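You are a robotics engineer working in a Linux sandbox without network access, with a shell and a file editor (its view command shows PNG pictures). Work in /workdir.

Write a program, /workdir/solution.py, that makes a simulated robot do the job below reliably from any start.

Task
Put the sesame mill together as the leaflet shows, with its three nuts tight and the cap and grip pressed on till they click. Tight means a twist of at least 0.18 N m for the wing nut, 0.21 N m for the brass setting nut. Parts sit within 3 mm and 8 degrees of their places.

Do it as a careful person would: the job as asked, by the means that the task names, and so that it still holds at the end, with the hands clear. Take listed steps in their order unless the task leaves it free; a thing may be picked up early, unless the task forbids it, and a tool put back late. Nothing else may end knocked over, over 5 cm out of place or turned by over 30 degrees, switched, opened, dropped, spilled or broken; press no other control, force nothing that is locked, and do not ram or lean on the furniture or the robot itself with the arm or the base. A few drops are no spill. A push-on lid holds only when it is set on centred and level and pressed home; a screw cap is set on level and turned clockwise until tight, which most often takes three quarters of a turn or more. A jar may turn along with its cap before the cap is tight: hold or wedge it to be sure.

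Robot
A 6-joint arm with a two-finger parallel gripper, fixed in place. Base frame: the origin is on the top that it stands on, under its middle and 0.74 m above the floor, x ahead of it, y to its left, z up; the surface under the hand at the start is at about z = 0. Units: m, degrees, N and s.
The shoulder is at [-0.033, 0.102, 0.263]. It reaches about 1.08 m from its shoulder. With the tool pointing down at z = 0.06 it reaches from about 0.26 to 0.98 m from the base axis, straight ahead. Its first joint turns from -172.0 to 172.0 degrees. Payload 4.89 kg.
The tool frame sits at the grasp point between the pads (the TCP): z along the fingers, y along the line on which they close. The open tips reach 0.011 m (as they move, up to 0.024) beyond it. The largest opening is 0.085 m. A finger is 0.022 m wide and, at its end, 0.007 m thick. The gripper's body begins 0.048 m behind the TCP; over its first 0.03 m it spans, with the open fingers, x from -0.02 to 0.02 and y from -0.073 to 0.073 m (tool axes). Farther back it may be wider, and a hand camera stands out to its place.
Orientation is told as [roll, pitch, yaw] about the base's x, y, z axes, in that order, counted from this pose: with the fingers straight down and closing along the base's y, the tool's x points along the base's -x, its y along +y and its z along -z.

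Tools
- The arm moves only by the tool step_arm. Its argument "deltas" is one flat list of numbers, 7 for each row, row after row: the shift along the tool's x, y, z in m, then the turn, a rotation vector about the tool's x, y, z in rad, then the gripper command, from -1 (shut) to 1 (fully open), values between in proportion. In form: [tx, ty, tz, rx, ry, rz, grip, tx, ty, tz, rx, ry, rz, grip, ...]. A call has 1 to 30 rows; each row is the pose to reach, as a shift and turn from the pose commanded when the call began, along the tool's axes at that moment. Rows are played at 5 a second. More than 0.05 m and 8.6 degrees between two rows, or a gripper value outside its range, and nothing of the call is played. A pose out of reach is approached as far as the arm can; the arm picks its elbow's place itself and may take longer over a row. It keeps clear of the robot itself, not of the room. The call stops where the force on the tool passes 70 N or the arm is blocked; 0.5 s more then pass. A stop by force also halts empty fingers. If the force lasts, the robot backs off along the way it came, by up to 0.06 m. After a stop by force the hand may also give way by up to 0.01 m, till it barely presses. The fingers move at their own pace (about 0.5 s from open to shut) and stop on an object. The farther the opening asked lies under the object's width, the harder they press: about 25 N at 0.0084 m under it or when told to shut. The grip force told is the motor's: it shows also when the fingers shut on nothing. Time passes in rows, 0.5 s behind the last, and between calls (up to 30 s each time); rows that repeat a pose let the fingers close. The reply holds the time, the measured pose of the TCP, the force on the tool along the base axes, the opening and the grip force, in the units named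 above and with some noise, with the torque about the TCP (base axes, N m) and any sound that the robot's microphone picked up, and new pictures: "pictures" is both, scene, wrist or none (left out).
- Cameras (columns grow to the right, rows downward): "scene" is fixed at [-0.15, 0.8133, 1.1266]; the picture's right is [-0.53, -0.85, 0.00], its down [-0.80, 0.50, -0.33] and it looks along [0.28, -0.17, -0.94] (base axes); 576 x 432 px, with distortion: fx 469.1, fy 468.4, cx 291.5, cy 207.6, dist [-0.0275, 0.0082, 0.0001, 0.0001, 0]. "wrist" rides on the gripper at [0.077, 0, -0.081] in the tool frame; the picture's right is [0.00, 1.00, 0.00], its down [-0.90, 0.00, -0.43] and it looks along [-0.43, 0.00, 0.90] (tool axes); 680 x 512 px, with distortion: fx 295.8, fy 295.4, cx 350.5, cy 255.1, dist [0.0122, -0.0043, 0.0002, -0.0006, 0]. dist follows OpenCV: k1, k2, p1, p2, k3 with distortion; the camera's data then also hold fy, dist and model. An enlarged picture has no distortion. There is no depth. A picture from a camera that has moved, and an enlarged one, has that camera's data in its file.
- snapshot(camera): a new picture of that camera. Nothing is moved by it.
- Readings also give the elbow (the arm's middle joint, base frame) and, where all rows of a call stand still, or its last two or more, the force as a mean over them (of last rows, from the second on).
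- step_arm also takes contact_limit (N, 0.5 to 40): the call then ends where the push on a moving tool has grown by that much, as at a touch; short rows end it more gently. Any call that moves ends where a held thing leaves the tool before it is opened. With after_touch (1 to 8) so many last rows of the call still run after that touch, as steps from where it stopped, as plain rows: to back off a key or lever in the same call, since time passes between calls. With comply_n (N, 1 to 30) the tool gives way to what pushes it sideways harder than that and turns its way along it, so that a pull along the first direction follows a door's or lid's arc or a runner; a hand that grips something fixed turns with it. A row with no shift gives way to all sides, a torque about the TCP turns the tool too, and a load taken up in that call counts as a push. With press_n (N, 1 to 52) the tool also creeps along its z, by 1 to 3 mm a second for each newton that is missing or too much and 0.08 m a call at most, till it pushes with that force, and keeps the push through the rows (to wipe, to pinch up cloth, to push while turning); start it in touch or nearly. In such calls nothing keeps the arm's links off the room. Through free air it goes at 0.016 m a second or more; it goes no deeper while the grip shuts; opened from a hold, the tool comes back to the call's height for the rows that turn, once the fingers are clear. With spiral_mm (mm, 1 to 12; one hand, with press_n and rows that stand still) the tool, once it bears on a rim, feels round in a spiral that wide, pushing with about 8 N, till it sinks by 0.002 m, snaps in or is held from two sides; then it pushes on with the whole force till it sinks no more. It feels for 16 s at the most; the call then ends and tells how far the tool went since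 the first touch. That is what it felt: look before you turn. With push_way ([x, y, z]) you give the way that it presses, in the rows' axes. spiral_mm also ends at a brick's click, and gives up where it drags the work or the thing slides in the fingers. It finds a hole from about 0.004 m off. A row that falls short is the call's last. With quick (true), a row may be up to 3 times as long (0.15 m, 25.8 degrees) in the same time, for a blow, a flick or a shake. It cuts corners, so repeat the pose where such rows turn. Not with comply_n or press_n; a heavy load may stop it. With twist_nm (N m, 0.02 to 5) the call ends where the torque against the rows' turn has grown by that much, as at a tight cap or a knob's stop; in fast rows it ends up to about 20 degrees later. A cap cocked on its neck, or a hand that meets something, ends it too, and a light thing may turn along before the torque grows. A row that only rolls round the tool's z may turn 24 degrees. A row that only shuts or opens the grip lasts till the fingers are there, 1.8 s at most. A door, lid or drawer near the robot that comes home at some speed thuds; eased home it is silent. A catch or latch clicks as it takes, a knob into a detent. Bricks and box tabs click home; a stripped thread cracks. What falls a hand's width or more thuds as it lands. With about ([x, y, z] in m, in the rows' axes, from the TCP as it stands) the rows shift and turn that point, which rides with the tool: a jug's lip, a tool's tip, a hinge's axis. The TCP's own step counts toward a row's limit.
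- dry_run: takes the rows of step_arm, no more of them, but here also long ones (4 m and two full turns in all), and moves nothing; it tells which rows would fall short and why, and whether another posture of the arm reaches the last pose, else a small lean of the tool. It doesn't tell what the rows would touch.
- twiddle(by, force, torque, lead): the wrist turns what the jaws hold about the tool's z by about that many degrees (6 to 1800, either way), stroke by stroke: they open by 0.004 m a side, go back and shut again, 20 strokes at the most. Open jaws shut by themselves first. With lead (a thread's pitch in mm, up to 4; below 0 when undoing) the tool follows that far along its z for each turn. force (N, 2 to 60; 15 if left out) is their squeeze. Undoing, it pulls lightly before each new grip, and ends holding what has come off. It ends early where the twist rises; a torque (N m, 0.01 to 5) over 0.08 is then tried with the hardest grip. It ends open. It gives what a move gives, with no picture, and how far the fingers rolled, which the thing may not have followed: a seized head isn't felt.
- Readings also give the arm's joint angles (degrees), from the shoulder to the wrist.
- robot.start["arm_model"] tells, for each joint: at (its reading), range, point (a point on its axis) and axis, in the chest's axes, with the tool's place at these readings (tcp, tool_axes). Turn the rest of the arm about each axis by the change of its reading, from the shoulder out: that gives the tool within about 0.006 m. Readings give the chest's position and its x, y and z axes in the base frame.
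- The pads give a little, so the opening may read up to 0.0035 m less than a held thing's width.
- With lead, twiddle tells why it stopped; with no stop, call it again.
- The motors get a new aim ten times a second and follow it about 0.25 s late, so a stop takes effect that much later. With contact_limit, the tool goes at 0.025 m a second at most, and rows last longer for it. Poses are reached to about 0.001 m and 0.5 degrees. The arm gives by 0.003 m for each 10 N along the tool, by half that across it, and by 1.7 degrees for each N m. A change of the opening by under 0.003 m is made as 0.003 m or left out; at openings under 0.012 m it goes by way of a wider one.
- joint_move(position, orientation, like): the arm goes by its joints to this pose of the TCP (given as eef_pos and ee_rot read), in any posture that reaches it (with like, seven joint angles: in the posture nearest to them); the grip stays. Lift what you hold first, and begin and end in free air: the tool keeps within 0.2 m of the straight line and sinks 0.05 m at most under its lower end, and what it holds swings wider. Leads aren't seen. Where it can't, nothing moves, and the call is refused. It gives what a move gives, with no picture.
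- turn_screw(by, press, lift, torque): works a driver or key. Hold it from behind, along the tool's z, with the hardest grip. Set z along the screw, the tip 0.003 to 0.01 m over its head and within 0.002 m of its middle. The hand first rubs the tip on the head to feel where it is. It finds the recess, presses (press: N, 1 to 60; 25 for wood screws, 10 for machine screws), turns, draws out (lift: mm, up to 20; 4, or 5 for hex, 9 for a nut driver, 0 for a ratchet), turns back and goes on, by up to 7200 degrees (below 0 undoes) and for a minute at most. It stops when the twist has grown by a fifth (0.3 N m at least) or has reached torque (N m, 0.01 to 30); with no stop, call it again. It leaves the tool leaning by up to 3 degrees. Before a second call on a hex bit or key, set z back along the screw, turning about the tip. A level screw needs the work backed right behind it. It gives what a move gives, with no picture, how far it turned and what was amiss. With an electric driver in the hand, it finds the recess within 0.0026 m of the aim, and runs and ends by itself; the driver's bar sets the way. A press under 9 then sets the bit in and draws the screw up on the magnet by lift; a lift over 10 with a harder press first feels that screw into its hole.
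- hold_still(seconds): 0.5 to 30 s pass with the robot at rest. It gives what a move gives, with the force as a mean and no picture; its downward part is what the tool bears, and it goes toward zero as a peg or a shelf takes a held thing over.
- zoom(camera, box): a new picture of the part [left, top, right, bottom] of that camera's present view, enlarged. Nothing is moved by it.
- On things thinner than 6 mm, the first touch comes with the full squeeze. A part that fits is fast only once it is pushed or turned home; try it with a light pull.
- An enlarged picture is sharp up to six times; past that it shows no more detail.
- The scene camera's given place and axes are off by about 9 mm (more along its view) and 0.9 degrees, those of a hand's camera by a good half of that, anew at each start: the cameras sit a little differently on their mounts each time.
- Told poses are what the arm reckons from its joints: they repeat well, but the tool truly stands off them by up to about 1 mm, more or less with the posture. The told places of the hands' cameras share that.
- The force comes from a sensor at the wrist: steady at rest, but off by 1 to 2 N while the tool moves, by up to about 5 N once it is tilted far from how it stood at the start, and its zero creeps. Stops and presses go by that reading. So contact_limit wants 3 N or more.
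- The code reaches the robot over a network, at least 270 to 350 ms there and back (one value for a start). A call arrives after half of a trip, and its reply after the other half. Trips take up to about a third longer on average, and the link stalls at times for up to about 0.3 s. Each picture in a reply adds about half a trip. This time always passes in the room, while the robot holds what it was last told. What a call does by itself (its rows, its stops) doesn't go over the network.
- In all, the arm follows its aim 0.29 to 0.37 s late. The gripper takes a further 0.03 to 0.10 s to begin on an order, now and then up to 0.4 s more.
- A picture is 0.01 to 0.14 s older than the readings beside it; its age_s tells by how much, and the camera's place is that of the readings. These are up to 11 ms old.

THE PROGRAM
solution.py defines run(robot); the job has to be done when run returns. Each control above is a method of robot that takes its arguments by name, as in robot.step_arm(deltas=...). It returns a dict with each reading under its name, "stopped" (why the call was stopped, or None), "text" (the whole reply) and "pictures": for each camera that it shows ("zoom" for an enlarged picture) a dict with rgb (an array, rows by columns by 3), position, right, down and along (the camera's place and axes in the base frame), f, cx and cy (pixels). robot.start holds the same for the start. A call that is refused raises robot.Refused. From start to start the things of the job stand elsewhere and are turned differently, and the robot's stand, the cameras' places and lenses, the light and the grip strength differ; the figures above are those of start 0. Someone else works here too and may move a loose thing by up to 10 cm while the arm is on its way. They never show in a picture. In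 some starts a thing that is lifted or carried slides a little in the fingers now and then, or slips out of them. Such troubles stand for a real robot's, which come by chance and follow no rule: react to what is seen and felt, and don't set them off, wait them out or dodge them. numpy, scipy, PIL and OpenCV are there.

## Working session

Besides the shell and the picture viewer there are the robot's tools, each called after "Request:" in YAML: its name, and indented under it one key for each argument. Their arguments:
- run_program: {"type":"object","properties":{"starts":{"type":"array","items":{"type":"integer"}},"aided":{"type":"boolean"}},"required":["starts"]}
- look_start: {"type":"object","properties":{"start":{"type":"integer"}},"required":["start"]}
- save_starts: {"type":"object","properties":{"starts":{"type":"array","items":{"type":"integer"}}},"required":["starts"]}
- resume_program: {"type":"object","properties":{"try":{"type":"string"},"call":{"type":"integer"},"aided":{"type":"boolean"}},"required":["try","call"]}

Start 0 reads:
time: 0.0
eef_pos: [0.2553, 0.3583, 0.3205]
ee_rot: [0.0, 0.0, 0.1]
contact_force: [0.0, 0.0, 0.0]
torque: [0.0, 0.0, 0.0]
finger_gap: 0.0853
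gripper_force: 0.0
joint angles: [42.2, -12.1, 0.0, 119.3, 107.2, 90.0, 42.1]
elbow: [-0.0111, -0.0549, 0.6789]
chest position: [-0.0, 0.0001, 0.2629]
chest axes: [[1.0, -0.0004, 0.0], [0.0004, 1.0, 0.0], [0.0, 0.0, 1.0]]
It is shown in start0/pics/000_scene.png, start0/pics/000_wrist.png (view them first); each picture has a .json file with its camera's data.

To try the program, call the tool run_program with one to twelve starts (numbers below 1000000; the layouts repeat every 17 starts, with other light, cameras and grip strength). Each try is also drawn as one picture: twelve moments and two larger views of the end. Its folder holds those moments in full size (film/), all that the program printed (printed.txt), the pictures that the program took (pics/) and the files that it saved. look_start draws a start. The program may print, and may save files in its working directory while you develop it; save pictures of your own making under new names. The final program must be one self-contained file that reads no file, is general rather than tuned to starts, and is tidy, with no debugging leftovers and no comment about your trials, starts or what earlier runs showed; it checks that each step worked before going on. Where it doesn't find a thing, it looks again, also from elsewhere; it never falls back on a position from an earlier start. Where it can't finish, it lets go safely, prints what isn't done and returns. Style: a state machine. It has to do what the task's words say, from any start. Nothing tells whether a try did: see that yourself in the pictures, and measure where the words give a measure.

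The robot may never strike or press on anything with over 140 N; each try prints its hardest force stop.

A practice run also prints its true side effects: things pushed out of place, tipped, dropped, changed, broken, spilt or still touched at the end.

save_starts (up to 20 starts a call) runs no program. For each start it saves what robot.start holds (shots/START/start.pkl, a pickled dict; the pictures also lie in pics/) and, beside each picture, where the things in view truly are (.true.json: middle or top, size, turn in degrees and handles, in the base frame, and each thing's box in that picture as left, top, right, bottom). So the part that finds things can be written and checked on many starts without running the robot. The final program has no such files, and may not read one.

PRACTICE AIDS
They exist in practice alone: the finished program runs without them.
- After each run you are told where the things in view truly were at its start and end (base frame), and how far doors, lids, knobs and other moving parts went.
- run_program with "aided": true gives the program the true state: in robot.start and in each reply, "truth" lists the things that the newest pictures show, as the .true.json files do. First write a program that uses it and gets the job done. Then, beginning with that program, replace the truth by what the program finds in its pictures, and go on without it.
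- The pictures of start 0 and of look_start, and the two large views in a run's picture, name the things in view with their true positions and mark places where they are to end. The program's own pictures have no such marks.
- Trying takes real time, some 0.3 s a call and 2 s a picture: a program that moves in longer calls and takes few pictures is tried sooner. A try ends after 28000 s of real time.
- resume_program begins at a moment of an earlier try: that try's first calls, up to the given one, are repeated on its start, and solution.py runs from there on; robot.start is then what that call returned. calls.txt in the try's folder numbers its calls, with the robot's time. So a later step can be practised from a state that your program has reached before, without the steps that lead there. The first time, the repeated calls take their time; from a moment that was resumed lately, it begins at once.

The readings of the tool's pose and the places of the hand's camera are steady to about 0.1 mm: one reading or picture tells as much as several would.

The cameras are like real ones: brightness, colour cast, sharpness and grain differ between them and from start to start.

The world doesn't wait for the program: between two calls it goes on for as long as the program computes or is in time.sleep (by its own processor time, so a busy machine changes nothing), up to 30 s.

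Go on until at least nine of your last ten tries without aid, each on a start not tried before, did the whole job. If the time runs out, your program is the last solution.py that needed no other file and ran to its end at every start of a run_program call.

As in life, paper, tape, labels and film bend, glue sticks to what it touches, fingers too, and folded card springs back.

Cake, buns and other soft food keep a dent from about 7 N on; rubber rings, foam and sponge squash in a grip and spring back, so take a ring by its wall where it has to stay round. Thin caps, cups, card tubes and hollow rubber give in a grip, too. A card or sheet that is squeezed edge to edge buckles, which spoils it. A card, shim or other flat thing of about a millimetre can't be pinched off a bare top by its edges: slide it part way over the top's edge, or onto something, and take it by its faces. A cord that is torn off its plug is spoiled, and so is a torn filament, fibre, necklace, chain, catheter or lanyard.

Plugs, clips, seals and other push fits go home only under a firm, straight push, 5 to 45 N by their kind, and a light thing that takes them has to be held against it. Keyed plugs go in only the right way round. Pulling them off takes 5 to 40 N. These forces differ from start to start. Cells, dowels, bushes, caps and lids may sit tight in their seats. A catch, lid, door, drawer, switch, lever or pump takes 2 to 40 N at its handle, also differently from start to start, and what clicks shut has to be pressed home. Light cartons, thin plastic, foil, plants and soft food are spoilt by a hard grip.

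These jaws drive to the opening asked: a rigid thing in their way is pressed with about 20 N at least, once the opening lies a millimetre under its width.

```bash
cd /workdir; ls -laR . | head -60; cat start0/pics/*.json; nproc; free -g; python3 -c "import cv2, scipy, numpy; print(cv2.__version__, scipy.__version__, numpy.__version__)"; pip list 2>/dev/null
```

```text
.:
total 16
drwxr-xr-x  4 agent agent 4096 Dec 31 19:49 .
drwxr-xr-x 22 root  root  4096 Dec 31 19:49 ..
drwxr-xr-x  2 agent agent 4096 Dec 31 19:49 pics
drwxr-xr-x  3 agent agent 4096 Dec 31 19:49 start0

./pics:
total 8
drwxr-xr-x 2 agent agent 4096 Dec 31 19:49 .
drwxr-xr-x 4 agent agent 4096 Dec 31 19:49 ..

./start0:
total 12
drwxr-xr-x 3 agent agent 4096 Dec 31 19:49 .
drwxr-xr-x 4 agent agent 4096 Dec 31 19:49 ..
drwxr-xr-x 2 agent agent 4096 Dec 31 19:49 pics

./start0/pics:
total 912
drwxr-xr-x 2 agent agent   4096 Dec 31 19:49 .
drwxr-xr-x 3 agent agent   4096 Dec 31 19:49 ..
-rw-r--r-- 1 agent agent    276 Jan  1  1970 000_scene.json
-rw-r--r-- 1 agent agent 432004 Jan  1  1970 000_scene.png
-rw-r--r-- 1 agent agent    274 Jan  1  1970 000_wrist.json
-rw-r--r-- 1 agent agent 481838 Jan  1  1970 000_wrist.png
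{"position": [-0.15, 0.8133, 1.1266], "right": [-0.5307, -0.8475, 0.0], "down": [-0.8005, 0.5013, -0.3284], "along": [0.2783, -0.1743, -0.9445], "f": 469.1, "cx": 291.5, "cy": 207.6, "fy": 468.4, "dist": [-0.0275, 0.0082, 0.0001, 0.0001, 0], "model": "radial", "age_s": 0.073}{"position": [0.1792, 0.3577, 0.4018], "right": [-0.0014, 1.0, 0.0011], "down": [0.9031, 0.0009, 0.4294], "along": [0.4294, 0.0016, -0.9031], "f": 295.8, "cx": 350.5, "cy": 255.1, "fy": 295.4, "dist": [0.0122, -0.0043, 0.0002, -0.0006, 0], "model": "radial", "age_s": 0.032}2
               total        used        free      shared  buff/cache   available
Mem:               3           0           3           0           0           3
Swap:              0           0           0
4.12.0 1.16.1 2.3.5
```

View /workdir/start0/pics/000_scene.png

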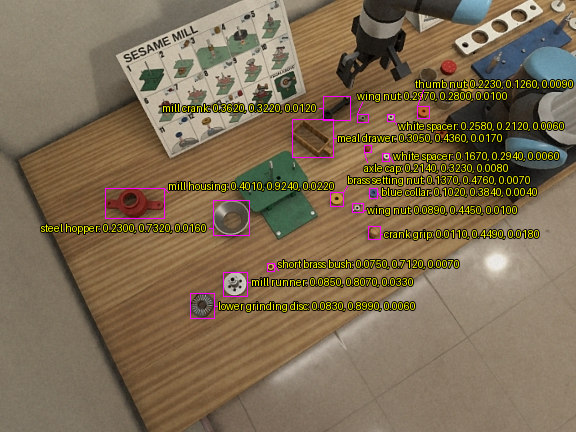

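View /workdir/start0/pics/000_wrist.png

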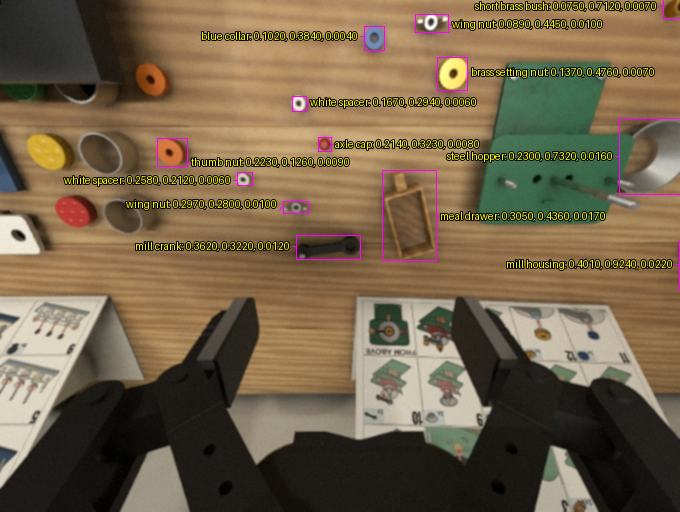

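Request:
save_starts:
  starts: [0,1,2,3,4,5,6,7,8,9,10,11,12,13,14,15,16]

```text
shots/0: start.pkl, pics/000_scene.true.json, pics/000_wrist.true.json
shots/1: start.pkl, pics/000_scene.true.json, pics/000_wrist.true.json
shots/2: start.pkl, pics/000_scene.true.json, pics/000_wrist.true.json
shots/3: start.pkl, pics/000_scene.true.json, pics/000_wrist.true.json
shots/4: start.pkl, pics/000_scene.true.json, pics/000_wrist.true.json
shots/5: start.pkl, pics/000_scene.true.json, pics/000_wrist.true.json
shots/6: start.pkl, pics/000_scene.true.json, pics/000_wrist.true.json
shots/7: start.pkl, pics/000_scene.true.json, pics/000_wrist.true.json
shots/8: start.pkl, pics/000_scene.true.json, pics/000_wrist.true.json
shots/9: start.pkl, pics/000_scene.true.json, pics/000_wrist.true.json
shots/10: start.pkl, pics/000_scene.true.json, pics/000_wrist.true.json
shots/11: start.pkl, pics/000_scene.true.json, pics/000_wrist.true.json
shots/12: start.pkl, pics/000_scene.true.json, pics/000_wrist.true.json
shots/13: start.pkl, pics/000_scene.true.json, pics/000_wrist.true.json
shots/14: start.pkl, pics/000_scene.true.json, pics/000_wrist.true.json
shots/15: start.pkl, pics/000_scene.true.json, pics/000_wrist.true.json
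shots/16: start.pkl, pics/000_scene.true.json, pics/000_wrist.true.json
```

```bash
cd /workdir; ls -R shots | head -30; cat shots/0/pics/*.true.json; python3 -c "
import pickle
s=pickle.load(open('shots/0/start.pkl','rb'))
for k,v in s.items():
    if k!='pictures': print(k,':',v)
print({k:list(v.keys()) for k,v in s['pictures'].items()})
"
```

```text
shots:
0
1
10
11
12
13
14
15
16
2
3
4
5
6
7
8
9

shots/0:
pics
start.pkl

shots/0/pics:
000_scene.json
000_scene.png
000_scene.true.json
000_wrist.json
000_wrist.png
000_wrist.true.json
{"time_s": 0.0, "things": [{"name": "meal drawer", "centre": [0.305, 0.436, 0.017], "size": [0.052, 0.12, 0.034], "yaw": -73.0, "tilt": 0, "foot_top_z": [0.0, 0.034], "box": [292, 119, 333, 157]}, {"name": "short brass bush", "centre": [0.075, 0.712, 0.007], "size": [0.016, 0.016, 0.013], "yaw": -86.0, "tilt": 0, "foot_top_z": [0.0, 0.013], "box": [267, 263, 274, 271]}, {"name": "lower grinding disc", "centre": [0.083, 0.899, 0.006], "size": [0.056, 0.05, 0.012], "yaw": -66.0, "tilt": 0, "foot_top_z": [0.0, 0.012], "box": [190, 293, 214, 318]}, {"name": "mill runner", "centre": [0.085, 0.807, 0.033], "size": [0.056, 0.056, 0.067], "yaw": -94.0, "tilt": 0, "foot_top_z": [0.0, 0.067], "box": [223, 272, 247, 296]}, {"name": "mill housing", "centre": [0.401, 0.924, 0.022], "size": [0.15, 0.07, 0.044], "yaw": -124.0, "tilt": 0, "foot_top_z": [0.0, 0.044], "box": [105, 188, 164, 218]}, {"name": "white spacer", "centre": [0.167, 0.294, 0.006], "size": [0.016, 0.016, 0.012], "yaw": -98.0, "tilt": 0, "foot_top_z": [0.0, 0.012], "box": [382, 153, 389, 161]}, {"name": "white spacer", "centre": [0.258, 0.212, 0.006], "size": [0.016, 0.016, 0.012], "yaw": -68.0, "tilt": 0, "foot_top_z": [0.0, 0.012], "box": [387, 114, 394, 121]}, {"name": "steel hopper",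 "centre": [0.23, 0.732, 0.016], "size": [0.09, 0.09, 0.032], "yaw": -82.0, "tilt": 0, "foot_top_z": [0.0, 0.032], "box": [213, 200, 249, 235]}, {"name": "mill crank", "centre": [0.362, 0.322, 0.012], "size": [0.097, 0.028, 0.024], "yaw": -82.0, "tilt": 0, "foot_top_z": [0.0, 0.024], "box": [323, 96, 350, 120]}, {"name": "blue collar", "centre": [0.102, 0.384, 0.004], "size": [0.022, 0.022, 0.008], "yaw": -114.0, "tilt": 0, "foot_top_z": [0.0, 0.008], "box": [369, 188, 377, 198]}, {"name": "wing nut", "centre": [0.089, 0.445, 0.01], "size": [0.034, 0.014, 0.019], "yaw": -86.0, "tilt": 0, "foot_top_z": [0.0, 0.019], "box": [352, 203, 363, 212]}, {"name": "wing nut", "centre": [0.297, 0.28, 0.01], "size": [0.034, 0.014, 0.019], "yaw": -89.0, "tilt": 0, "foot_top_z": [0.0, 0.019], "box": [357, 114, 368, 122]}, {"name": "crank grip", "centre": [0.011, 0.449, 0.018], "size": [0.027, 0.027, 0.036], "yaw": -109.0, "tilt": 0, "foot_top_z": [0.0, 0.036], "box": [368, 226, 380, 239]}, {"name": "brass setting nut", "centre": [0.137, 0.476, 0.007], "size": [0.032, 0.032, 0.014], "yaw": -53.0, "tilt": 0, "foot_top_z": [0.0, 0.014], "box": [330, 192, 343, 206]}, {"name": "axle cap", "centre": [0.214, 0.323, 0.008], "size": [0.016, 0.016, 0.016], "yaw": -98.0, "tilt": 0, "foot_top_z": [0.0, 0.016], "box": [364, 145, 371, 152]}, {"name": "thumb nut", "centre": [0.223, 0.126, 0.009], "size": [0.032, 0.032, 0.017], "yaw": 180.0, "tilt": 0, "foot_top_z": [0.0, 0.017], "box": [417, 106, 429, 118]}]}{"time_s": 0.0, "things": [{"name": "meal drawer", "centre": [0.305, 0.436, 0.017], "size": [0.052, 0.12, 0.034], "yaw": -73.0, "tilt": 0, "foot_top_z": [0.0, 0.034], "box": [382, 170, 436, 260]}, {"name": "short brass bush", "centre": [0.075, 0.712, 0.007], "size": [0.016, 0.016, 0.013], "yaw":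 -86.0, "tilt": 0, "foot_top_z": [0.0, 0.013], "box": [663, -4, 691, 18]}, {"name": "lower grinding disc", "centre": [0.083, 0.899, 0.006], "size": [0.056, 0.05, 0.012], "yaw": -66.0, "tilt": 0, "foot_top_z": [0.0, 0.012]}, {"name": "mill runner", "centre": [0.085, 0.807, 0.033], "size": [0.056, 0.056, 0.067], "yaw": -94.0, "tilt": 0, "foot_top_z": [0.0, 0.067]}, {"name": "mill housing", "centre": [0.401, 0.924, 0.022], "size": [0.15, 0.07, 0.044], "yaw": -124.0, "tilt": 0, "foot_top_z": [0.0, 0.044], "box": [679, 240, 700, 290]}, {"name": "white spacer", "centre": [0.167, 0.294, 0.006], "size": [0.016, 0.016, 0.012], "yaw": -98.0, "tilt": 0, "foot_top_z": [0.0, 0.012], "box": [292, 96, 306, 111]}, {"name": "white spacer", "centre": [0.258, 0.212, 0.006], "size": [0.016, 0.016, 0.012], "yaw": -68.0, "tilt": 0, "foot_top_z": [0.0, 0.012], "box": [237, 172, 252, 185]}, {"name": "steel hopper", "centre": [0.23, 0.732, 0.016], "size": [0.09, 0.09, 0.032], "yaw": -82.0, "tilt": 0, "foot_top_z": [0.0, 0.032], "box": [619, 118, 695, 194]}, {"name": "mill crank", "centre": [0.362, 0.322, 0.012], "size": [0.097, 0.028, 0.024], "yaw": -82.0, "tilt": 0, "foot_top_z": [0.0, 0.024], "box": [296, 235, 360, 259]}, {"name": "blue collar", "centre": [0.102, 0.384, 0.004], "size": [0.022, 0.022, 0.008], "yaw": -114.0, "tilt": 0, "foot_top_z": [0.0, 0.008], "box": [364, 26, 384, 50]}, {"name": "wing nut", "centre": [0.089, 0.445, 0.01], "size": [0.034, 0.014, 0.019], "yaw": -86.0, "tilt": 0, "foot_top_z": [0.0, 0.019], "box": [415, 14, 448, 32]}, {"name": "wing nut", "centre": [0.297, 0.28, 0.01], "size": [0.034, 0.014, 0.019], "yaw": -89.0, "tilt": 0, "foot_top_z": [0.0, 0.019], "box": [283, 201, 308, 213]}, {"name": "crank grip", "centre": [0.011, 0.449, 0.018], "size": [0.027, 0.027, 0.036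], "yaw": -109.0, "tilt": 0, "foot_top_z": [0.0, 0.036]}, {"name": "brass setting nut", "centre": [0.137, 0.476, 0.007], "size": [0.032, 0.032, 0.014], "yaw": -53.0, "tilt": 0, "foot_top_z": [0.0, 0.014], "box": [437, 57, 467, 90]}, {"name": "axle cap", "centre": [0.214, 0.323, 0.008], "size": [0.016, 0.016, 0.016], "yaw": -98.0, "tilt": 0, "foot_top_z": [0.0, 0.016], "box": [318, 137, 331, 151]}, {"name": "thumb nut", "centre": [0.223, 0.126, 0.009], "size": [0.032, 0.032, 0.017], "yaw": 180.0, "tilt": 0, "foot_top_z": [0.0, 0.017], "box": [157, 138, 187, 166]}]}stopped : None
text : time: 0.0
eef_pos: [0.2553, 0.3583, 0.3205]
ee_rot: [0.0, 0.0, 0.1]
contact_force: [0.0, 0.0, 0.0]
torque: [0.0, 0.0, 0.0]
finger_gap: 0.0853
gripper_force: 0.0
joint angles: [42.2, -12.1, 0.0, 119.3, 107.2, 90.0, 42.1]
elbow: [-0.0111, -0.0549, 0.6789]
chest position: [-0.0, 0.0001, 0.2629]
chest axes: [[1.0, -0.0004, 0.0], [0.0004, 1.0, 0.0], [0.0, 0.0, 1.0]]
time : 0.0
eef_pos : [0.2553, 0.3583, 0.3205]
ee_rot : [0.0, 0.0, 0.1]
contact_force : [0.0, 0.0, 0.0]
torque : [0.0, 0.0, 0.0]
finger_gap : 0.0853
gripper_force : 0.0
joint angles : [42.2, -12.1, 0.0, 119.3, 107.2, 90.0, 42.1]
elbow : [-0.0111, -0.0549, 0.6789]
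chest position : [-0.0, 0.0001, 0.2629]
chest axes : [[1.0, -0.0004, 0.0], [0.0004, 1.0, 0.0], [0.0, 0.0, 1.0]]
arm_model : {'at': [42.23, -12.11, 0.0, 119.33, 107.24, 89.99, 42.09], 'range': [[-170.0, 170.0], [-95.0, 112.0], [0.0, 0.0], [2.0, 164.0], [-66.0, 273.0], [-170.0, 170.0], [-175.0, 175.0]], 'point': [[0.06, 0.0, 0.0], [-0.0327, 0.1022, 0.0], [-0.0327, 0.1022, 0.0], [-0.0107, -0.0547, 0.4156], [0.2665, 0.1969, 0.2995], [0.1812, 0.291, 0.2995], [0.2552, 0.3582, 0.1996]], 'axis': [[0.0, 0.0, 1.0], [-0.6721, 0.7405, 0.0], [0.0, 0.0, 0.0], [-0.6721, 0.7405, 0.0], [0.6721, -0.7405, 0.0], [-0.7405, -0.6721, -0.0004], [0.0002, 0.0004, -1.0]], 'slides': [False, False, False, False, False, False, False], 'tcp': [0.2553, 0.3583, 0.0575], 'tool_axes': [[-1.0, -0.0025, -0.0002], [-0.0024, 1.0, 0.0004], [0.0002, 0.0004, -1.0]]}
{'scene': ['position', 'right', 'down', 'along', 'f', 'cx', 'cy', 'fy', 'dist', 'model', 'age_s', 'rgb'], 'wrist': ['position', 'right', 'down', 'along', 'f', 'cx', 'cy', 'fy', 'dist', 'model', 'age_s', 'rgb']}
```

```bash
cd /workdir; mkdir -p tmp; python3 -c "
import pickle,cv2,numpy as np
for name,rng in (('a',range(0,6)),('b',range(6,12)),('c',range(12,17))):
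    ims=[pickle.load(open(f'shots/{i}/start.pkl','rb'))['pictures']['scene']['rgb'][:,:,::-1].copy() for i in rng]
    for im,i in zip(ims,rng): cv2.putText(im,str(i),(5,25),0,0.9,(0,0,255),2)
    while len(ims)<6: ims.append(ims[0]*0)
    cv2.imwrite(f'tmp/m{name}.png',np.vstack([np.hstack(ims[:3]),np.hstack(ims[3:])]))
for i in range(17):
    s=pickle.load(open(f'shots/{i}/start.pkl','rb'))
    print(i,s['eef_pos'],s['ee_rot'],s['joint angles'],s['chest position'],s['pictures']['scene']['position'],s['pictures']['scene']['along'],s['pictures']['scene']['f'],s['pictures']['wrist']['f'],s['pictures']['wrist']['rgb'].shape,s['pictures']['scene']['rgb'].shape)
"
```

```text
0 [0.2553, 0.3583, 0.3205] [0.0, 0.0, 0.1] [42.2, -12.1, 0.0, 119.3, 107.2, 90.0, 42.1] [-0.0, 0.0001, 0.2629] [-0.15    0.8133  1.1266] [ 0.2783 -0.1743 -0.9445] 469.1 295.8 (512, 680, 3) (432, 576, 3)
1 [0.5785, 0.2525, 0.3174] [0.0, 0.0, 0.0] [12.5, 11.9, 0.0, 95.9, 107.8, 90.0, 12.5] [0.0, 0.0001, 0.2629] [-0.4876 -0.0551  0.3594] [ 0.6687  0.7133 -0.2099] 522.8 295.8 (512, 680, 3) (432, 576, 3)
2 [0.0345, 0.5844, 0.331] [0.0, 0.0, -0.1] [79.3, 12.5, 0.0, 93.1, 105.6, 90.0, 79.3] [-0.0, -0.0, 0.263] [-0.5638 -0.0705  0.3952] [ 0.7331  0.6427 -0.2225] 582.7 295.8 (512, 680, 3) (432, 576, 3)
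3 [0.0903, 0.4321, 0.39] [0.0, -0.2, 0.1] [68.0, -10.4, 0.0, 107.6, 97.2, 90.1, 68.0] [0.0, 0.0001, 0.2631] [-0.0189  0.8182  1.0889] [ 0.2122 -0.2296 -0.9499] 448.1 295.8 (512, 680, 3) (432, 576, 3)
4 [-0.1254, 0.4812, 0.3523] [-0.1, 0.1, 0.0] [96.0, 2.4, 0.0, 101.4, 103.7, 89.9, 96.0] [0.0001, 0.0002, 0.263] [-0.3304 -0.0789  0.5222] [ 0.5419  0.7117 -0.4471] 453.2 295.8 (512, 680, 3) (432, 576, 3)
5 [0.3694, 0.4438, 0.3406] [0.0, 0.0, -0.1] [40.8, 6.2, 0.0, 99.0, 105.2, 90.0, 40.9] [-0.0, -0.0001, 0.2629] [-0.0163  0.5769  1.1524] [ 0.1422  0.003  -0.9898] 506.9 295.8 (512, 680, 3) (432, 576, 3)
6 [0.2928, 0.4423, 0.4226] [0.1, 0.2, -0.1] [46.7, -1.3, 0.0, 94.7, 93.3, 89.8, 46.7] [-0.0001, 0.0003, 0.2629] [-0.5087  0.0111  0.4199] [ 0.695   0.6625 -0.2792] 559.0 295.8 (512, 680, 3) (432, 576, 3)
7 [0.2156, 0.5528, 0.4232] [-0.1, 0.0, -0.1] [60.8, 9.1, 0.0, 83.4, 92.5, 90.0, 60.9] [0.0, -0.0001, 0.2629] [-0.4943  0.0303  0.3997] [ 0.7066  0.659  -0.2577] 521.6 295.8 (512, 680, 3) (432, 576, 3)
8 [0.2623, 0.5087, 0.3832] [0.0, 0.0, 0.0] [54.2, 5.9, 0.0, 93.0, 98.9, 90.0, 54.2] [0.0002, 0.0, 0.2629] [0.6049 0.8271 1.3927] [-0.0406 -0.3901 -0.9199] 577.8 295.8 (512, 680, 3) (432, 576, 3)
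9 [-0.2038, 0.475, 0.393] [0.1, 0.1, 0.1] [104.7, 5.1, 0.0, 92.4, 97.6, 89.9, 104.6] [0.0, -0.0001, 0.2631] [-0.4398 -0.0671  0.4728] [ 0.6239  0.7102 -0.3261] 500.6 295.8 (512, 680, 3) (432, 576, 3)
10 [0.4322, 0.3827, 0.3555] [0.0, -0.1, -0.1] [31.3, 4.7, 0.0, 98.4, 103.2, 90.0, 31.4] [-0.0002, -0.0, 0.2629] [-0.013   0.3489  1.1194] [ 0.1814  0.2356 -0.9548] 508.9 295.8 (512, 680, 3) (432, 576, 3)
11 [0.0078, 0.5173, 0.4093] [-0.1, 0.0, -0.1] [80.8, 1.7, 0.0, 93.6, 95.2, 90.0, 80.9] [-0.0001, -0.0002, 0.2631] [-0.2762  0.9596  1.4209] [ 0.3022 -0.2827 -0.9103] 580.5 295.8 (512, 680, 3) (432, 576, 3)
12 [-0.1202, 0.4291, 0.3672] [-0.1, 0.0, 0.3] [96.1, -5.1, 0.0, 106.4, 101.2, 90.0, 95.8] [-0.0001, 0.0001, 0.2631] [-0.3961 -0.0824  0.5757] [ 0.5835  0.6752 -0.4512] 527.4 295.8 (512, 680, 3) (432, 576, 3)
13 [0.395, 0.2938, 0.3273] [0.0, 0.0, 0.0] [23.7, -6.7, 0.0, 113.9, 107.2, 90.0, 23.8] [0.0, 0.0001, 0.263] [-0.1318  0.7082  1.0525] [ 0.3382 -0.13   -0.9321] 467.4 295.8 (512, 680, 3) (432, 576, 3)
14 [-0.2463, 0.5601, 0.3224] [0.0, 0.0, 0.0] [106.6, 19.9, 0.0, 84.5, 104.4, 90.0, 106.6] [-0.0001, -0.0, 0.2629] [-0.4833 -0.0815  0.5242] [ 0.6378  0.6798 -0.362 ] 516.5 295.8 (512, 680, 3) (432, 576, 3)
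15 [0.4851, 0.2491, 0.3419] [0.0, 0.0, 0.0] [14.6, -0.5, 0.0, 105.9, 105.4, 90.0, 14.6] [-0.0, 0.0, 0.2629] [-0.0818  0.6154  1.1282] [ 0.2728 -0.0291 -0.9616] 435.5 295.8 (512, 680, 3) (432, 576, 3)
16 [0.1147, 0.5573, 0.4079] [-0.1, 0.1, 0.0] [70.5, 7.2, 0.0, 87.8, 94.9, 90.0, 70.6] [0.0001, -0.0, 0.263] [-0.4333  0.0535  0.7113] [ 0.5676  0.5516 -0.6112] 545.6 295.8 (512, 680, 3) (432, 576, 3)
```

View /workdir/tmp/ma.png

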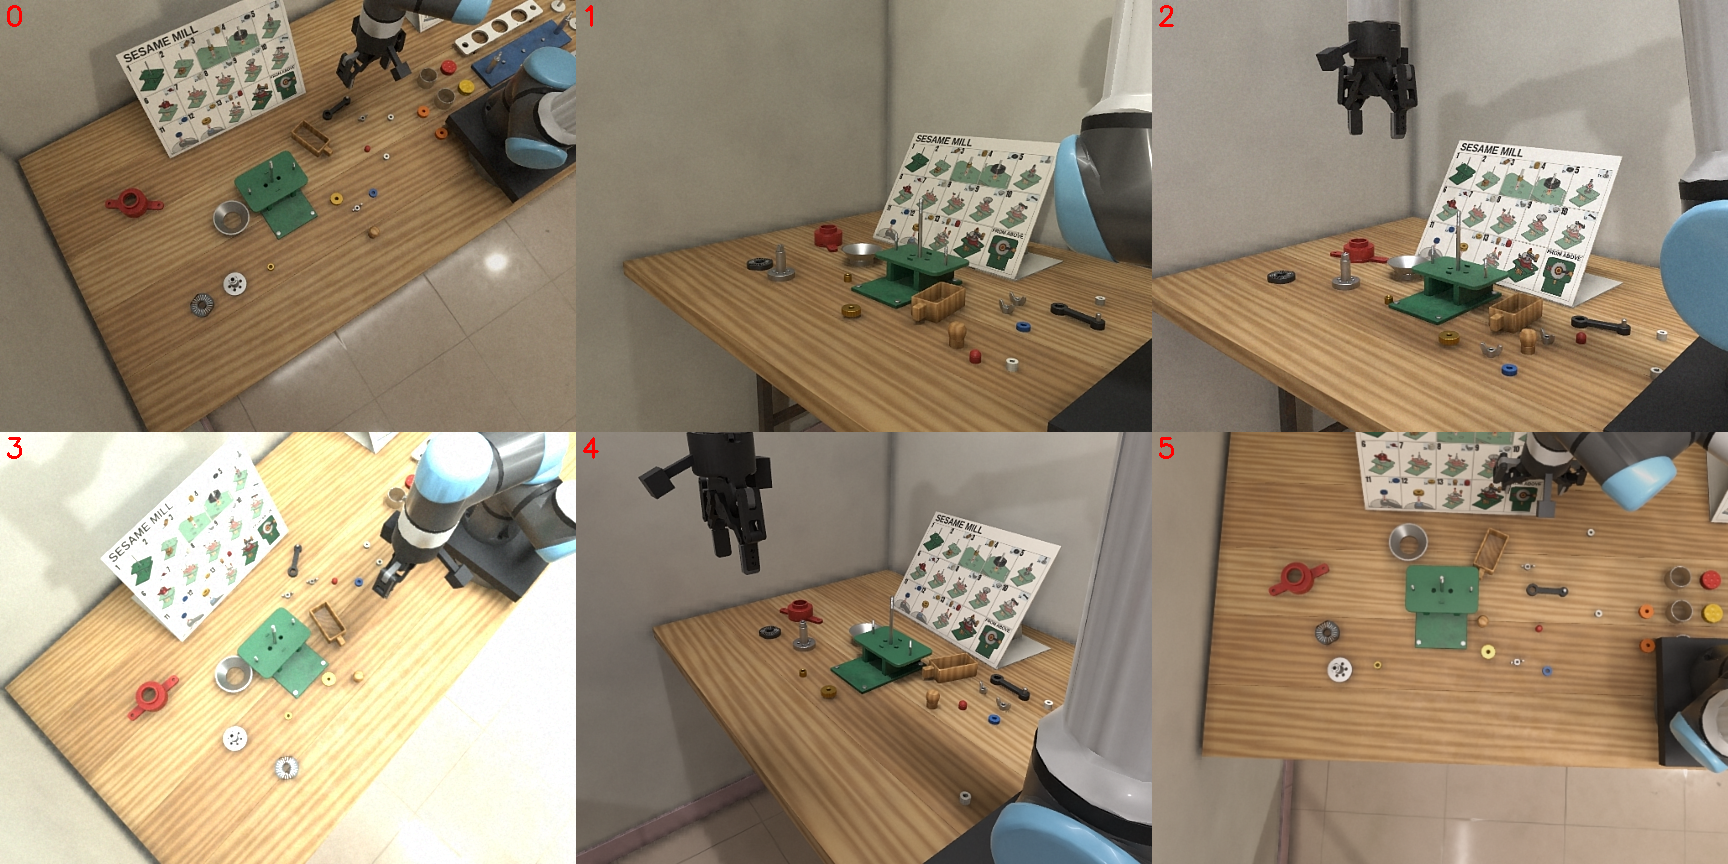

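View /workdir/tmp/mb.png

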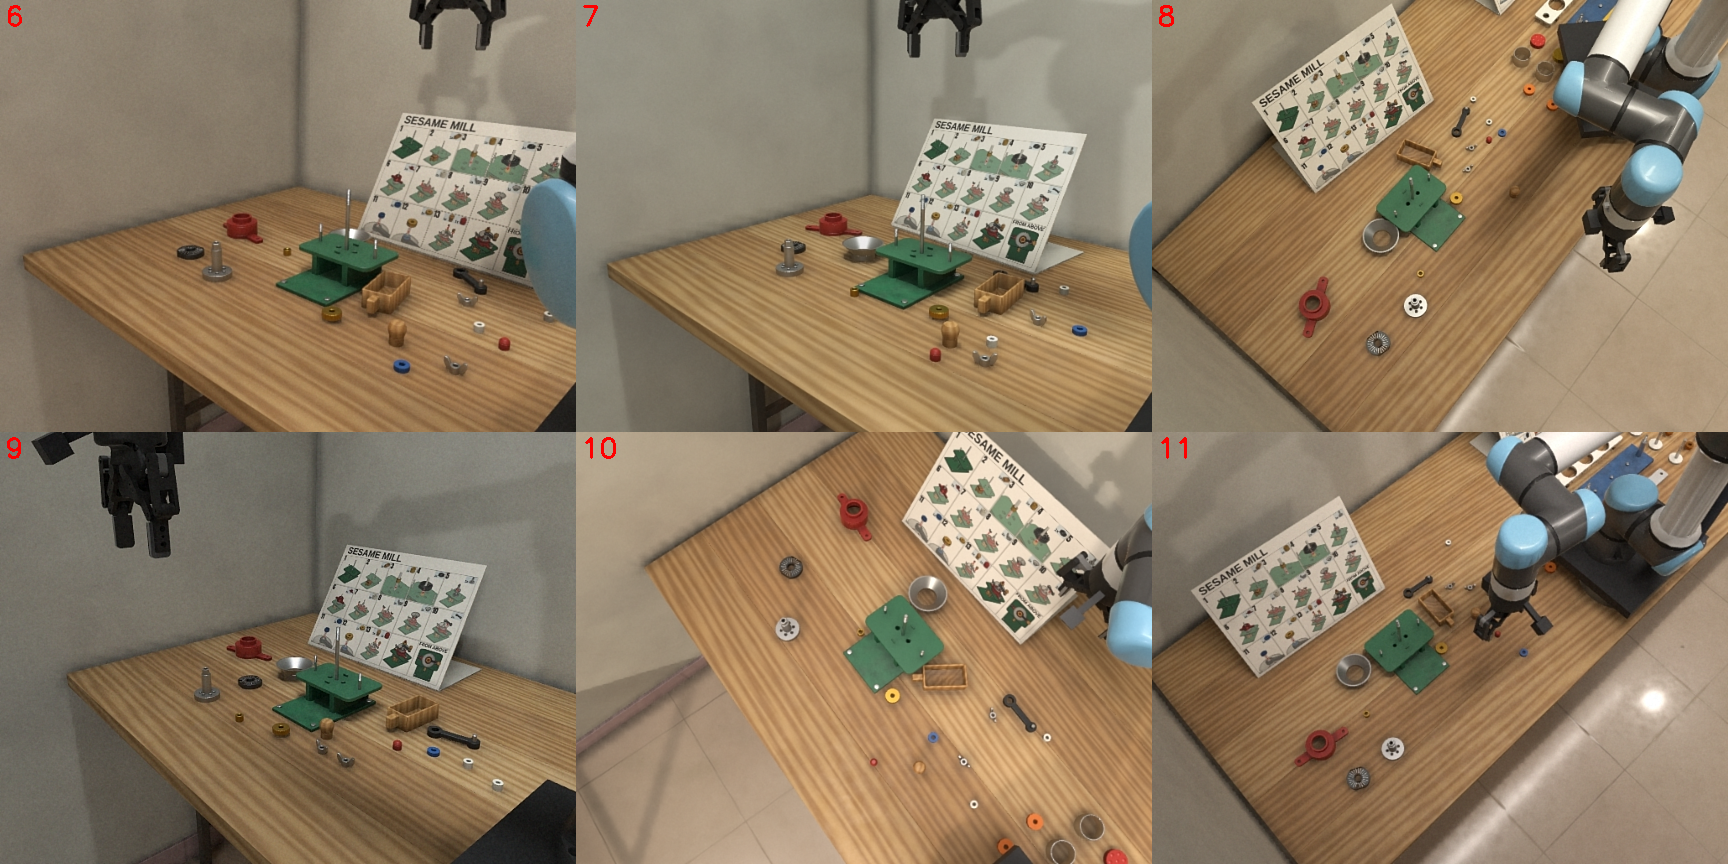

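View /workdir/tmp/mc.png

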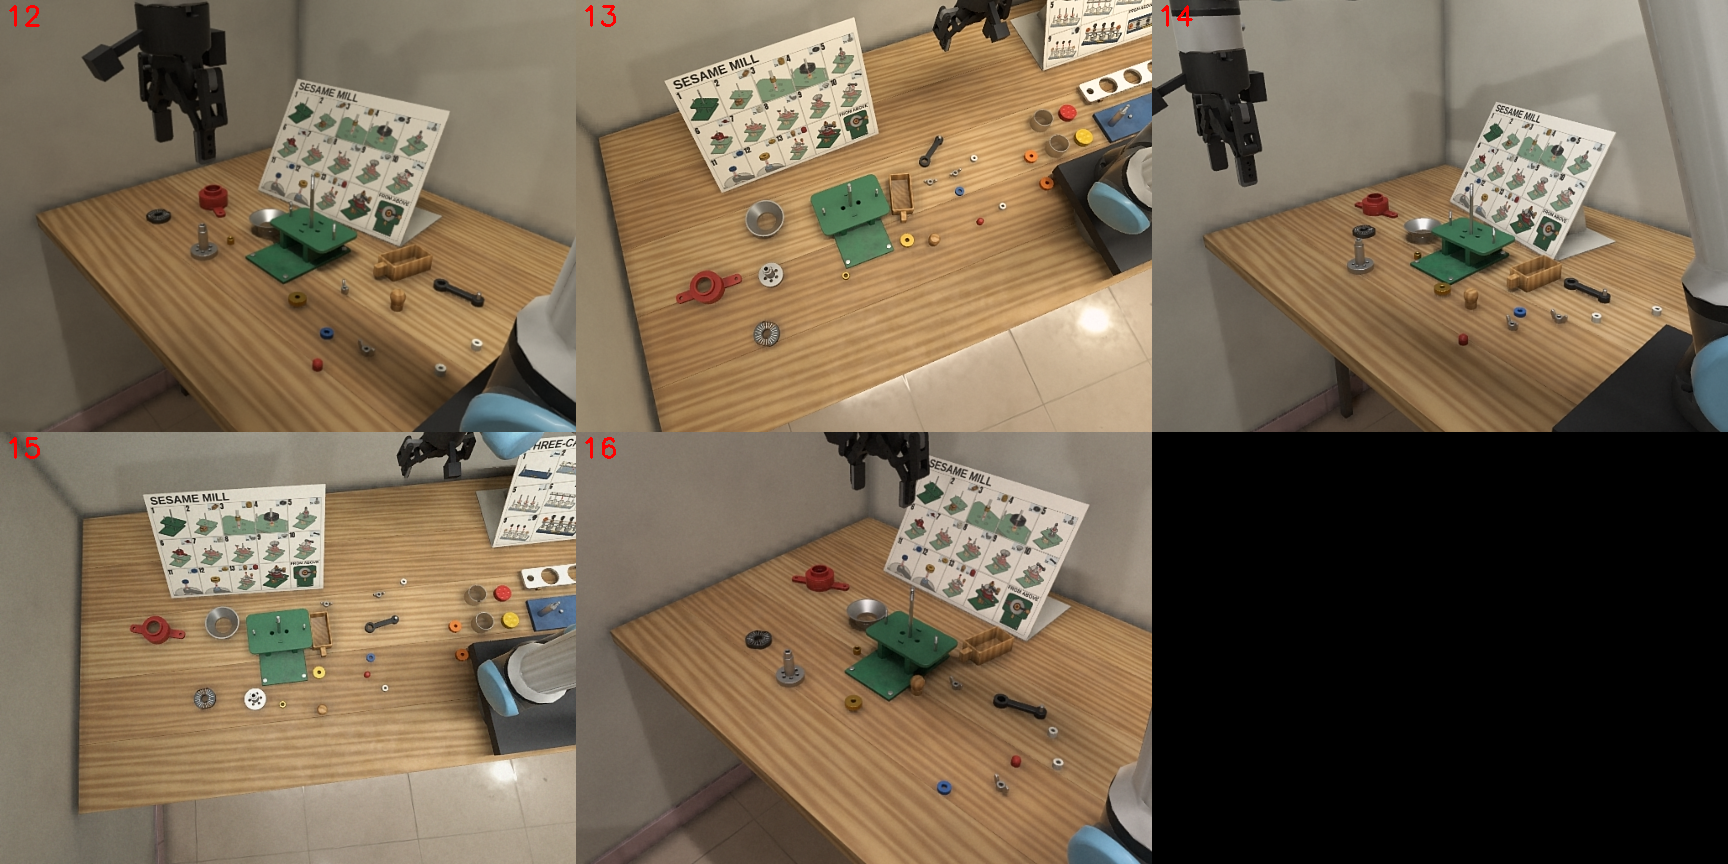

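```bash
cd /workdir; python3 -c "
import json,collections,numpy as np
D=collections.defaultdict(list)
for i in range(17):
    seen=set()
    for c in ('scene','wrist'):
        for t in json.load(open(f'shots/{i}/pics/000_{c}.true.json'))['things']:
            k=(t['name'],tuple(t.get('centre',[])))
            if k in seen: continue
            seen.add(k); D[t['name']].append((i,t))
for n,l in D.items():
    print(n,len(l),set(tuple(t['size']) for i,t in l), set(t['tilt'] for i,t in l), set(k for i,t in l for k in t))
    print('   ',' '.join(f\"{i}:({t['centre'][0]:.2f},{t['centre'][1]:.2f},{t['yaw']:.0f})\" for i,t in l))
"
```

```text
meal drawer 17 {(0.052, 0.12, 0.034)} {0} {'name', 'yaw', 'tilt', 'box', 'centre', 'size', 'foot_top_z'}
    0:(0.30,0.44,-73) 1:(0.16,0.49,-81) 2:(0.22,0.45,-87) 3:(0.19,0.47,-106) 4:(0.32,0.49,-108) 5:(0.34,0.49,-112) 6:(0.21,0.48,-77) 7:(0.25,0.44,-85) 8:(0.57,0.11,-120) 9:(0.30,0.45,-94) 10:(0.26,0.48,-126) 11:(0.26,0.45,-94) 12:(0.33,0.43,-103) 13:(0.23,0.48,-108) 14:(0.25,0.44,-99) 15:(0.24,0.49,-90) 16:(0.37,0.50,-103)
short brass bush 17 {(0.016, 0.016, 0.013)} {0} {'name', 'yaw', 'tilt', 'box', 'centre', 'size', 'foot_top_z'}
    0:(0.07,0.71,-86) 1:(0.16,0.70,-51) 2:(0.14,0.68,-103) 3:(0.11,0.70,-117) 4:(0.07,0.68,-90) 5:(0.08,0.74,-121) 6:(0.25,0.76,-89) 7:(0.11,0.64,-86) 8:(0.60,0.43,-151) 9:(0.05,0.67,-129) 10:(0.19,0.67,-58) 11:(0.17,0.79,-81) 12:(0.14,0.73,-87) 13:(0.11,0.67,-95) 14:(0.16,0.67,-83) 15:(0.07,0.61,-60) 16:(0.19,0.69,-68)
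lower grinding disc 17 {(0.056, 0.05, 0.012)} {0} {'name', 'yaw', 'tilt', 'box', 'centre', 'size', 'foot_top_z'}
    0:(0.08,0.90,-66) 1:(0.07,0.90,-54) 2:(0.09,0.93,-67) 3:(0.03,0.80,-130) 4:(0.10,0.91,-76) 5:(0.15,0.86,-58) 6:(0.11,0.89,-81) 7:(0.19,0.91,-94) 8:(0.71,0.59,-149) 9:(0.17,0.79,-101) 10:(0.15,0.91,-71) 11:(0.06,0.91,-117) 12:(0.08,0.93,-81) 13:(0.05,0.87,-123) 14:(0.15,0.86,-91) 15:(0.11,0.81,-83) 16:(0.07,0.86,-55)
mill runner 17 {(0.056, 0.056, 0.067)} {0} {'name', 'yaw', 'tilt', 'box', 'centre', 'size', 'foot_top_z'}
    0:(0.09,0.81,-94) 1:(0.07,0.81,-96) 2:(0.15,0.81,-60) 3:(0.17,0.83,-82) 4:(0.14,0.80,-73) 5:(0.07,0.83,-82) 6:(0.08,0.77,-68) 7:(0.10,0.82,-76) 8:(0.62,0.51,-148) 9:(0.06,0.80,-93) 10:(0.06,0.78,-79) 11:(0.06,0.80,-111) 12:(0.07,0.73,-71) 13:(0.17,0.82,-73) 14:(0.04,0.72,-92) 15:(0.09,0.68,-84) 16:(0.04,0.72,-121)
mill housing 17 {(0.15, 0.07, 0.044)} {0} {'name', 'yaw', 'tilt', 'box', 'centre', 'size', 'foot_top_z'}
    0:(0.40,0.92,-124) 1:(0.29,0.94,-118) 2:(0.29,0.93,-71) 3:(0.39,0.90,-94) 4:(0.22,0.95,-71) 5:(0.28,0.94,-64) 6:(0.27,0.92,-100) 7:(0.34,0.94,-66) 8:(0.86,0.49,-108) 9:(0.28,0.95,-77) 10:(0.36,0.93,-98) 11:(0.19,0.92,-97) 12:(0.22,0.91,-109) 13:(0.20,0.96,-91) 14:(0.26,0.96,-81) 15:(0.31,0.93,-104) 16:(0.32,0.94,-64)
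white spacer 34 {(0.016, 0.016, 0.012)} {0} {'name', 'yaw', 'tilt', 'box', 'centre', 'size', 'foot_top_z'}
    0:(0.17,0.29,-98) 0:(0.26,0.21,-68) 1:(0.10,0.29,-129) 1:(0.41,0.31,-76) 2:(0.19,0.20,-107) 2:(0.33,0.24,-88) 3:(0.21,0.24,-81) 3:(0.27,0.22,-78) 4:(0.08,0.22,-56) 4:(0.39,0.28,-96) 5:(0.22,0.24,-76) 5:(0.41,0.25,-97) 6:(0.34,0.26,-60) 6:(0.23,0.33,-67) 7:(0.12,0.37,-52) 7:(0.37,0.37,-94) 8:(0.37,0.02,-102) 8:(0.41,-0.06,-97) 9:(0.25,0.29,-111) 9:(0.23,0.23,-68) 10:(0.15,0.23,-113) 10:(0.36,0.24,-128) 11:(0.21,0.31,-80) 11:(0.41,0.28,-64) 12:(0.16,0.21,-52) 12:(0.25,0.21,-56) 13:(0.13,0.25,-80) 13:(0.27,0.26,-72) 14:(0.23,0.28,-98) 14:(0.32,0.21,-121) 15:(0.08,0.34,-101) 15:(0.37,0.24,-105) 16:(0.20,0.24,-71) 16:(0.26,0.28,-96)
steel hopper 17 {(0.09, 0.09, 0.032)} {0} {'name', 'yaw', 'tilt', 'box', 'centre', 'size', 'foot_top_z'}
    0:(0.23,0.73,-82) 1:(0.25,0.77,-76) 2:(0.28,0.76,-90) 3:(0.28,0.72,-79) 4:(0.28,0.72,-88) 5:(0.37,0.68,-75) 6:(0.37,0.69,-102) 7:(0.26,0.77,-87) 8:(0.69,0.33,-121) 9:(0.28,0.77,-82) 10:(0.36,0.65,-59) 11:(0.28,0.74,-123) 12:(0.24,0.72,-70) 13:(0.30,0.80,-75) 14:(0.24,0.75,-74) 15:(0.30,0.75,-69) 16:(0.28,0.75,-104)
mill crank 17 {(0.097, 0.028, 0.024)} {0} {'name', 'yaw', 'tilt', 'box', 'centre', 'size', 'foot_top_z'}
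    0:(0.36,0.32,-82) 1:(0.32,0.31,-99) 2:(0.30,0.33,-74) 3:(0.38,0.38,-58) 4:(0.39,0.37,-93) 5:(0.27,0.35,-92) 6:(0.39,0.42,-124) 7:(0.35,0.46,-97) 8:(0.45,0.01,-118) 9:(0.30,0.35,-76) 10:(0.35,0.31,-91) 11:(0.36,0.44,-96) 12:(0.35,0.31,-83) 13:(0.33,0.35,-55) 14:(0.30,0.34,-90) 15:(0.26,0.32,-79) 16:(0.28,0.36,-71)
blue collar 17 {(0.022, 0.022, 0.008)} {0} {'name', 'yaw', 'tilt', 'box', 'centre', 'size', 'foot_top_z'}
    0:(0.10,0.38,-114) 1:(0.22,0.35,-63) 2:(0.07,0.36,-103) 3:(0.21,0.32,-66) 4:(0.27,0.32,-128) 5:(0.08,0.35,-61) 6:(0.06,0.35,-61) 7:(0.25,0.29,-79) 8:(0.34,0.06,-129) 9:(0.24,0.35,-61) 10:(0.17,0.39,-55) 11:(0.02,0.37,-105) 12:(0.09,0.39,-66) 13:(0.20,0.33,-95) 14:(0.15,0.38,-106) 15:(0.17,0.37,-100) 16:(0.04,0.34,-91)
wing nut 34 {(0.034, 0.014, 0.019)} {0} {'name', 'yaw', 'tilt', 'box', 'centre', 'size', 'foot_top_z'}
    0:(0.09,0.45,-86) 0:(0.30,0.28,-89) 1:(0.30,0.41,-93) 1:(0.25,0.41,-103) 2:(0.19,0.37,-111) 2:(0.10,0.41,-69) 3:(0.33,0.47,-120) 3:(0.31,0.40,-122) 4:(0.33,0.40,-118) 4:(0.32,0.34,-89) 5:(0.10,0.42,-79) 5:(0.32,0.40,-87) 6:(0.30,0.38,-77) 6:(0.10,0.30,-90) 7:(0.23,0.35,-109) 7:(0.07,0.35,-60) 8:(0.45,0.16,-152) 8:(0.43,0.10,-166) 9:(0.09,0.48,-100) 9:(0.10,0.42,-78) 10:(0.30,0.34,-116) 10:(0.19,0.31,-83) 11:(0.26,0.34,-120) 11:(0.30,0.38,-100) 12:(0.20,0.45,-124) 12:(0.10,0.32,-90) 13:(0.25,0.39,-108) 13:(0.25,0.32,-82) 14:(0.10,0.36,-107) 14:(0.18,0.32,-89) 15:(0.33,0.46,-101) 15:(0.34,0.31,-85) 16:(0.24,0.48,-101) 16:(0.10,0.28,-110)
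crank grip 17 {(0.027, 0.027, 0.036)} {0} {'name', 'yaw', 'tilt', 'box', 'centre', 'size', 'foot_top_z'}
    0:(0.01,0.45,-109) 1:(0.10,0.39,-112) 2:(0.14,0.38,-77) 3:(0.05,0.52,-96) 4:(0.21,0.42,-98) 5:(0.19,0.51,-67) 6:(0.11,0.39,-110) 7:(0.09,0.42,-73) 8:(0.34,0.24,-121) 9:(0.14,0.51,-108) 10:(0.10,0.35,-85) 11:(0.18,0.39,-105) 12:(0.23,0.36,-75) 13:(0.11,0.45,-68) 14:(0.10,0.46,-128) 15:(0.04,0.52,-62) 16:(0.18,0.52,-128)
brass setting nut 17 {(0.032, 0.032, 0.014)} {0} {'name', 'yaw', 'tilt', 'box', 'centre', 'size', 'foot_top_z'}
    0:(0.14,0.48,-53) 1:(0.05,0.57,-104) 2:(0.09,0.48,-102) 3:(0.10,0.57,-98) 4:(0.07,0.58,-77) 5:(0.12,0.49,-113) 6:(0.10,0.51,-112) 7:(0.15,0.48,-115) 8:(0.49,0.24,-167) 9:(0.08,0.58,-88) 10:(0.15,0.51,-69) 11:(0.17,0.52,-107) 12:(0.11,0.48,-113) 13:(0.14,0.50,-86) 14:(0.10,0.53,-82) 15:(0.14,0.51,-100) 16:(0.07,0.58,-62)
axle cap 17 {(0.016, 0.016, 0.016)} {0} {'name', 'yaw', 'tilt', 'box', 'centre', 'size', 'foot_top_z'}
    0:(0.21,0.32,-98) 1:(0.08,0.34,-117) 2:(0.23,0.33,-99) 3:(0.26,0.36,-121) 4:(0.26,0.38,-77) 5:(0.18,0.37,-93) 6:(0.21,0.28,-118) 7:(0.04,0.41,-74) 8:(0.38,0.08,-121) 9:(0.20,0.40,-113) 10:(0.03,0.42,-82) 11:(0.10,0.38,-60) 12:(0.02,0.34,-76) 13:(0.12,0.32,-61) 14:(0.02,0.40,-126) 15:(0.12,0.38,-122) 16:(0.16,0.29,-70)
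thumb nut 2 {(0.032, 0.032, 0.017)} {0} {'name', 'yaw', 'tilt', 'box', 'centre', 'size', 'foot_top_z'}
    0:(0.22,0.13,180) 13:(0.22,0.13,180)
mill leaflet 3 {(0.42, 0.193, 0.265)} {0} {'name', 'yaw', 'tilt', 'box', 'centre', 'size', 'foot_top_z'}
    5:(0.55,0.58,-91) 6:(0.55,0.52,-92) 10:(0.55,0.64,-88)
forming tube 1 {(0.049, 0.049, 0.034)} {0} {'name', 'yaw', 'tilt', 'box', 'centre', 'size', 'foot_top_z'}
    15:(0.30,0.05,-90)
```

Request:
look_start:
  start: 2

```text
time: 0.0
eef_pos: [0.0345, 0.5844, 0.331]
ee_rot: [0.0, 0.0, -0.1]
contact_force: [0.0, 0.0, 0.0]
torque: [0.0, 0.0, 0.0]
finger_gap: 0.0853
gripper_force: 0.1
joint angles: [79.3, 12.5, 0.0, 93.1, 105.6, 90.0, 79.3]
elbow: [0.07, 0.0911, 0.678]
chest position: [-0.0, -0.0, 0.263]
chest axes: [[1.0, -0.0004, 0.0], [0.0004, 1.0, 0.0], [0.0, 0.0, 1.0]]
pictures: runs/002_start2/pics/000_scene.png, runs/002_start2/pics/000_wrist.png
```

View /workdir/runs/002_start2/pics/000_scene.png

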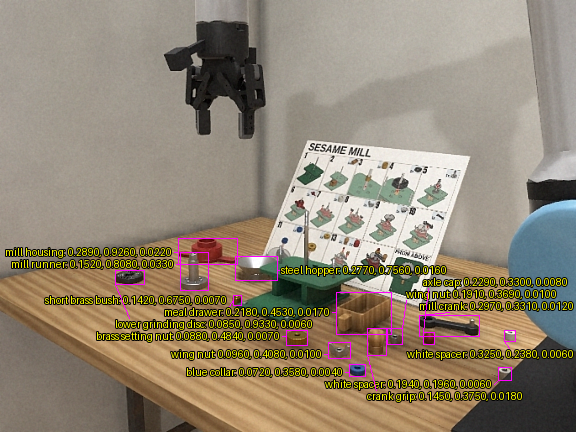

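```bash
cd /workdir; cat > lib0.py <<'EOF'
import numpy as np, cv2
from scipy.spatial.transform import Rotation as Rot
R0 = np.diag([-1.0, 1.0, -1.0])
def rot_of(rpy):
    return Rot.from_euler('xyz', rpy, degrees=True).as_matrix() @ R0
def rpy_of(R):
    return Rot.from_matrix(R @ R0).as_euler('xyz', degrees=True)
class Arm:
    def __init__(s, robot):
        s.r = robot; s.last = robot.start
        s.p = np.array(robot.start['eef_pos'], float); s.R = rot_of(robot.start['ee_rot']); s.g = 1.0
    def go(s, p=None, R=None, g=None, step=0.045, ang=8.0, hold=0, **kw):
        p = s.p if p is None else np.array(p, float); R = s.R if R is None else R
        if g is not None: s.g = g
        while True:
            d = s.R.T @ (p - s.p); w = Rot.from_matrix(s.R.T @ R).as_rotvec()
            n = max(1, int(np.ceil(max(np.linalg.norm(d)/step, np.degrees(np.linalg.norm(w))/ang))))
            m = min(n, 30-hold)
            rows = [list(d*k/n)+list(w*k/n)+[s.g] for k in range(1, m+1)]
            if m == n: rows += [rows[-1]]*hold
            k2 = dict(kw)
            if m < n: k2.pop('pictures', None)
            s.last = s.r.step_arm(deltas=[float(x) for r in rows for x in r], **k2)
            s.p = s.p + s.R @ d*m/n; s.R = s.R @ Rot.from_rotvec(w*m/n).as_matrix()
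            if s.last['stopped']:
                print('STOP', s.last['text'])
                s.p = np.array(s.last['eef_pos'], float); s.R = rot_of(s.last['ee_rot']); break
            if m == n: break
        return s.last
EOF
cat > solution.py <<'EOF'
import sys; sys.path.insert(0,'/workdir')
EOF
cat lib0.py > solution.py; cat >> solution.py <<'EOF'
def run(robot):
    a = Arm(robot)
    print(robot.start.get('truth'))
    # camera looks along pitch; leaflet at x~0.5
    a.go([0.2,0.58,0.36])
    r=a.go([0.33,0.58,0.30], rot_of([0,-30,0]), pictures='both')
    print(r['text'])
    print(r['pictures']['wrist']['position'], r['pictures']['wrist']['along'])
    r=robot.zoom(camera='wrist', box=[170,60,510,316])
    print(r['text'], {k:v for k,v in r['pictures']['zoom'].items() if k!='rgb'}, r['pictures']['zoom']['rgb'].shape)
    a.go([0.2,0.58,0.36], rot_of([0,0,0]))
    a.go([0.2,0.58,0.36], rot_of([0,0,90]))
    a.go([0.2,0.58,0.36], rot_of([0,0,179]))
    r=a.go([0.33,0.58,0.28], rot_of([0,-60,0])@Rot.from_euler('z',-179,degrees=True).as_matrix(), pictures='both')
    print(r['text'])
EOF
```

```text
(no output)
```

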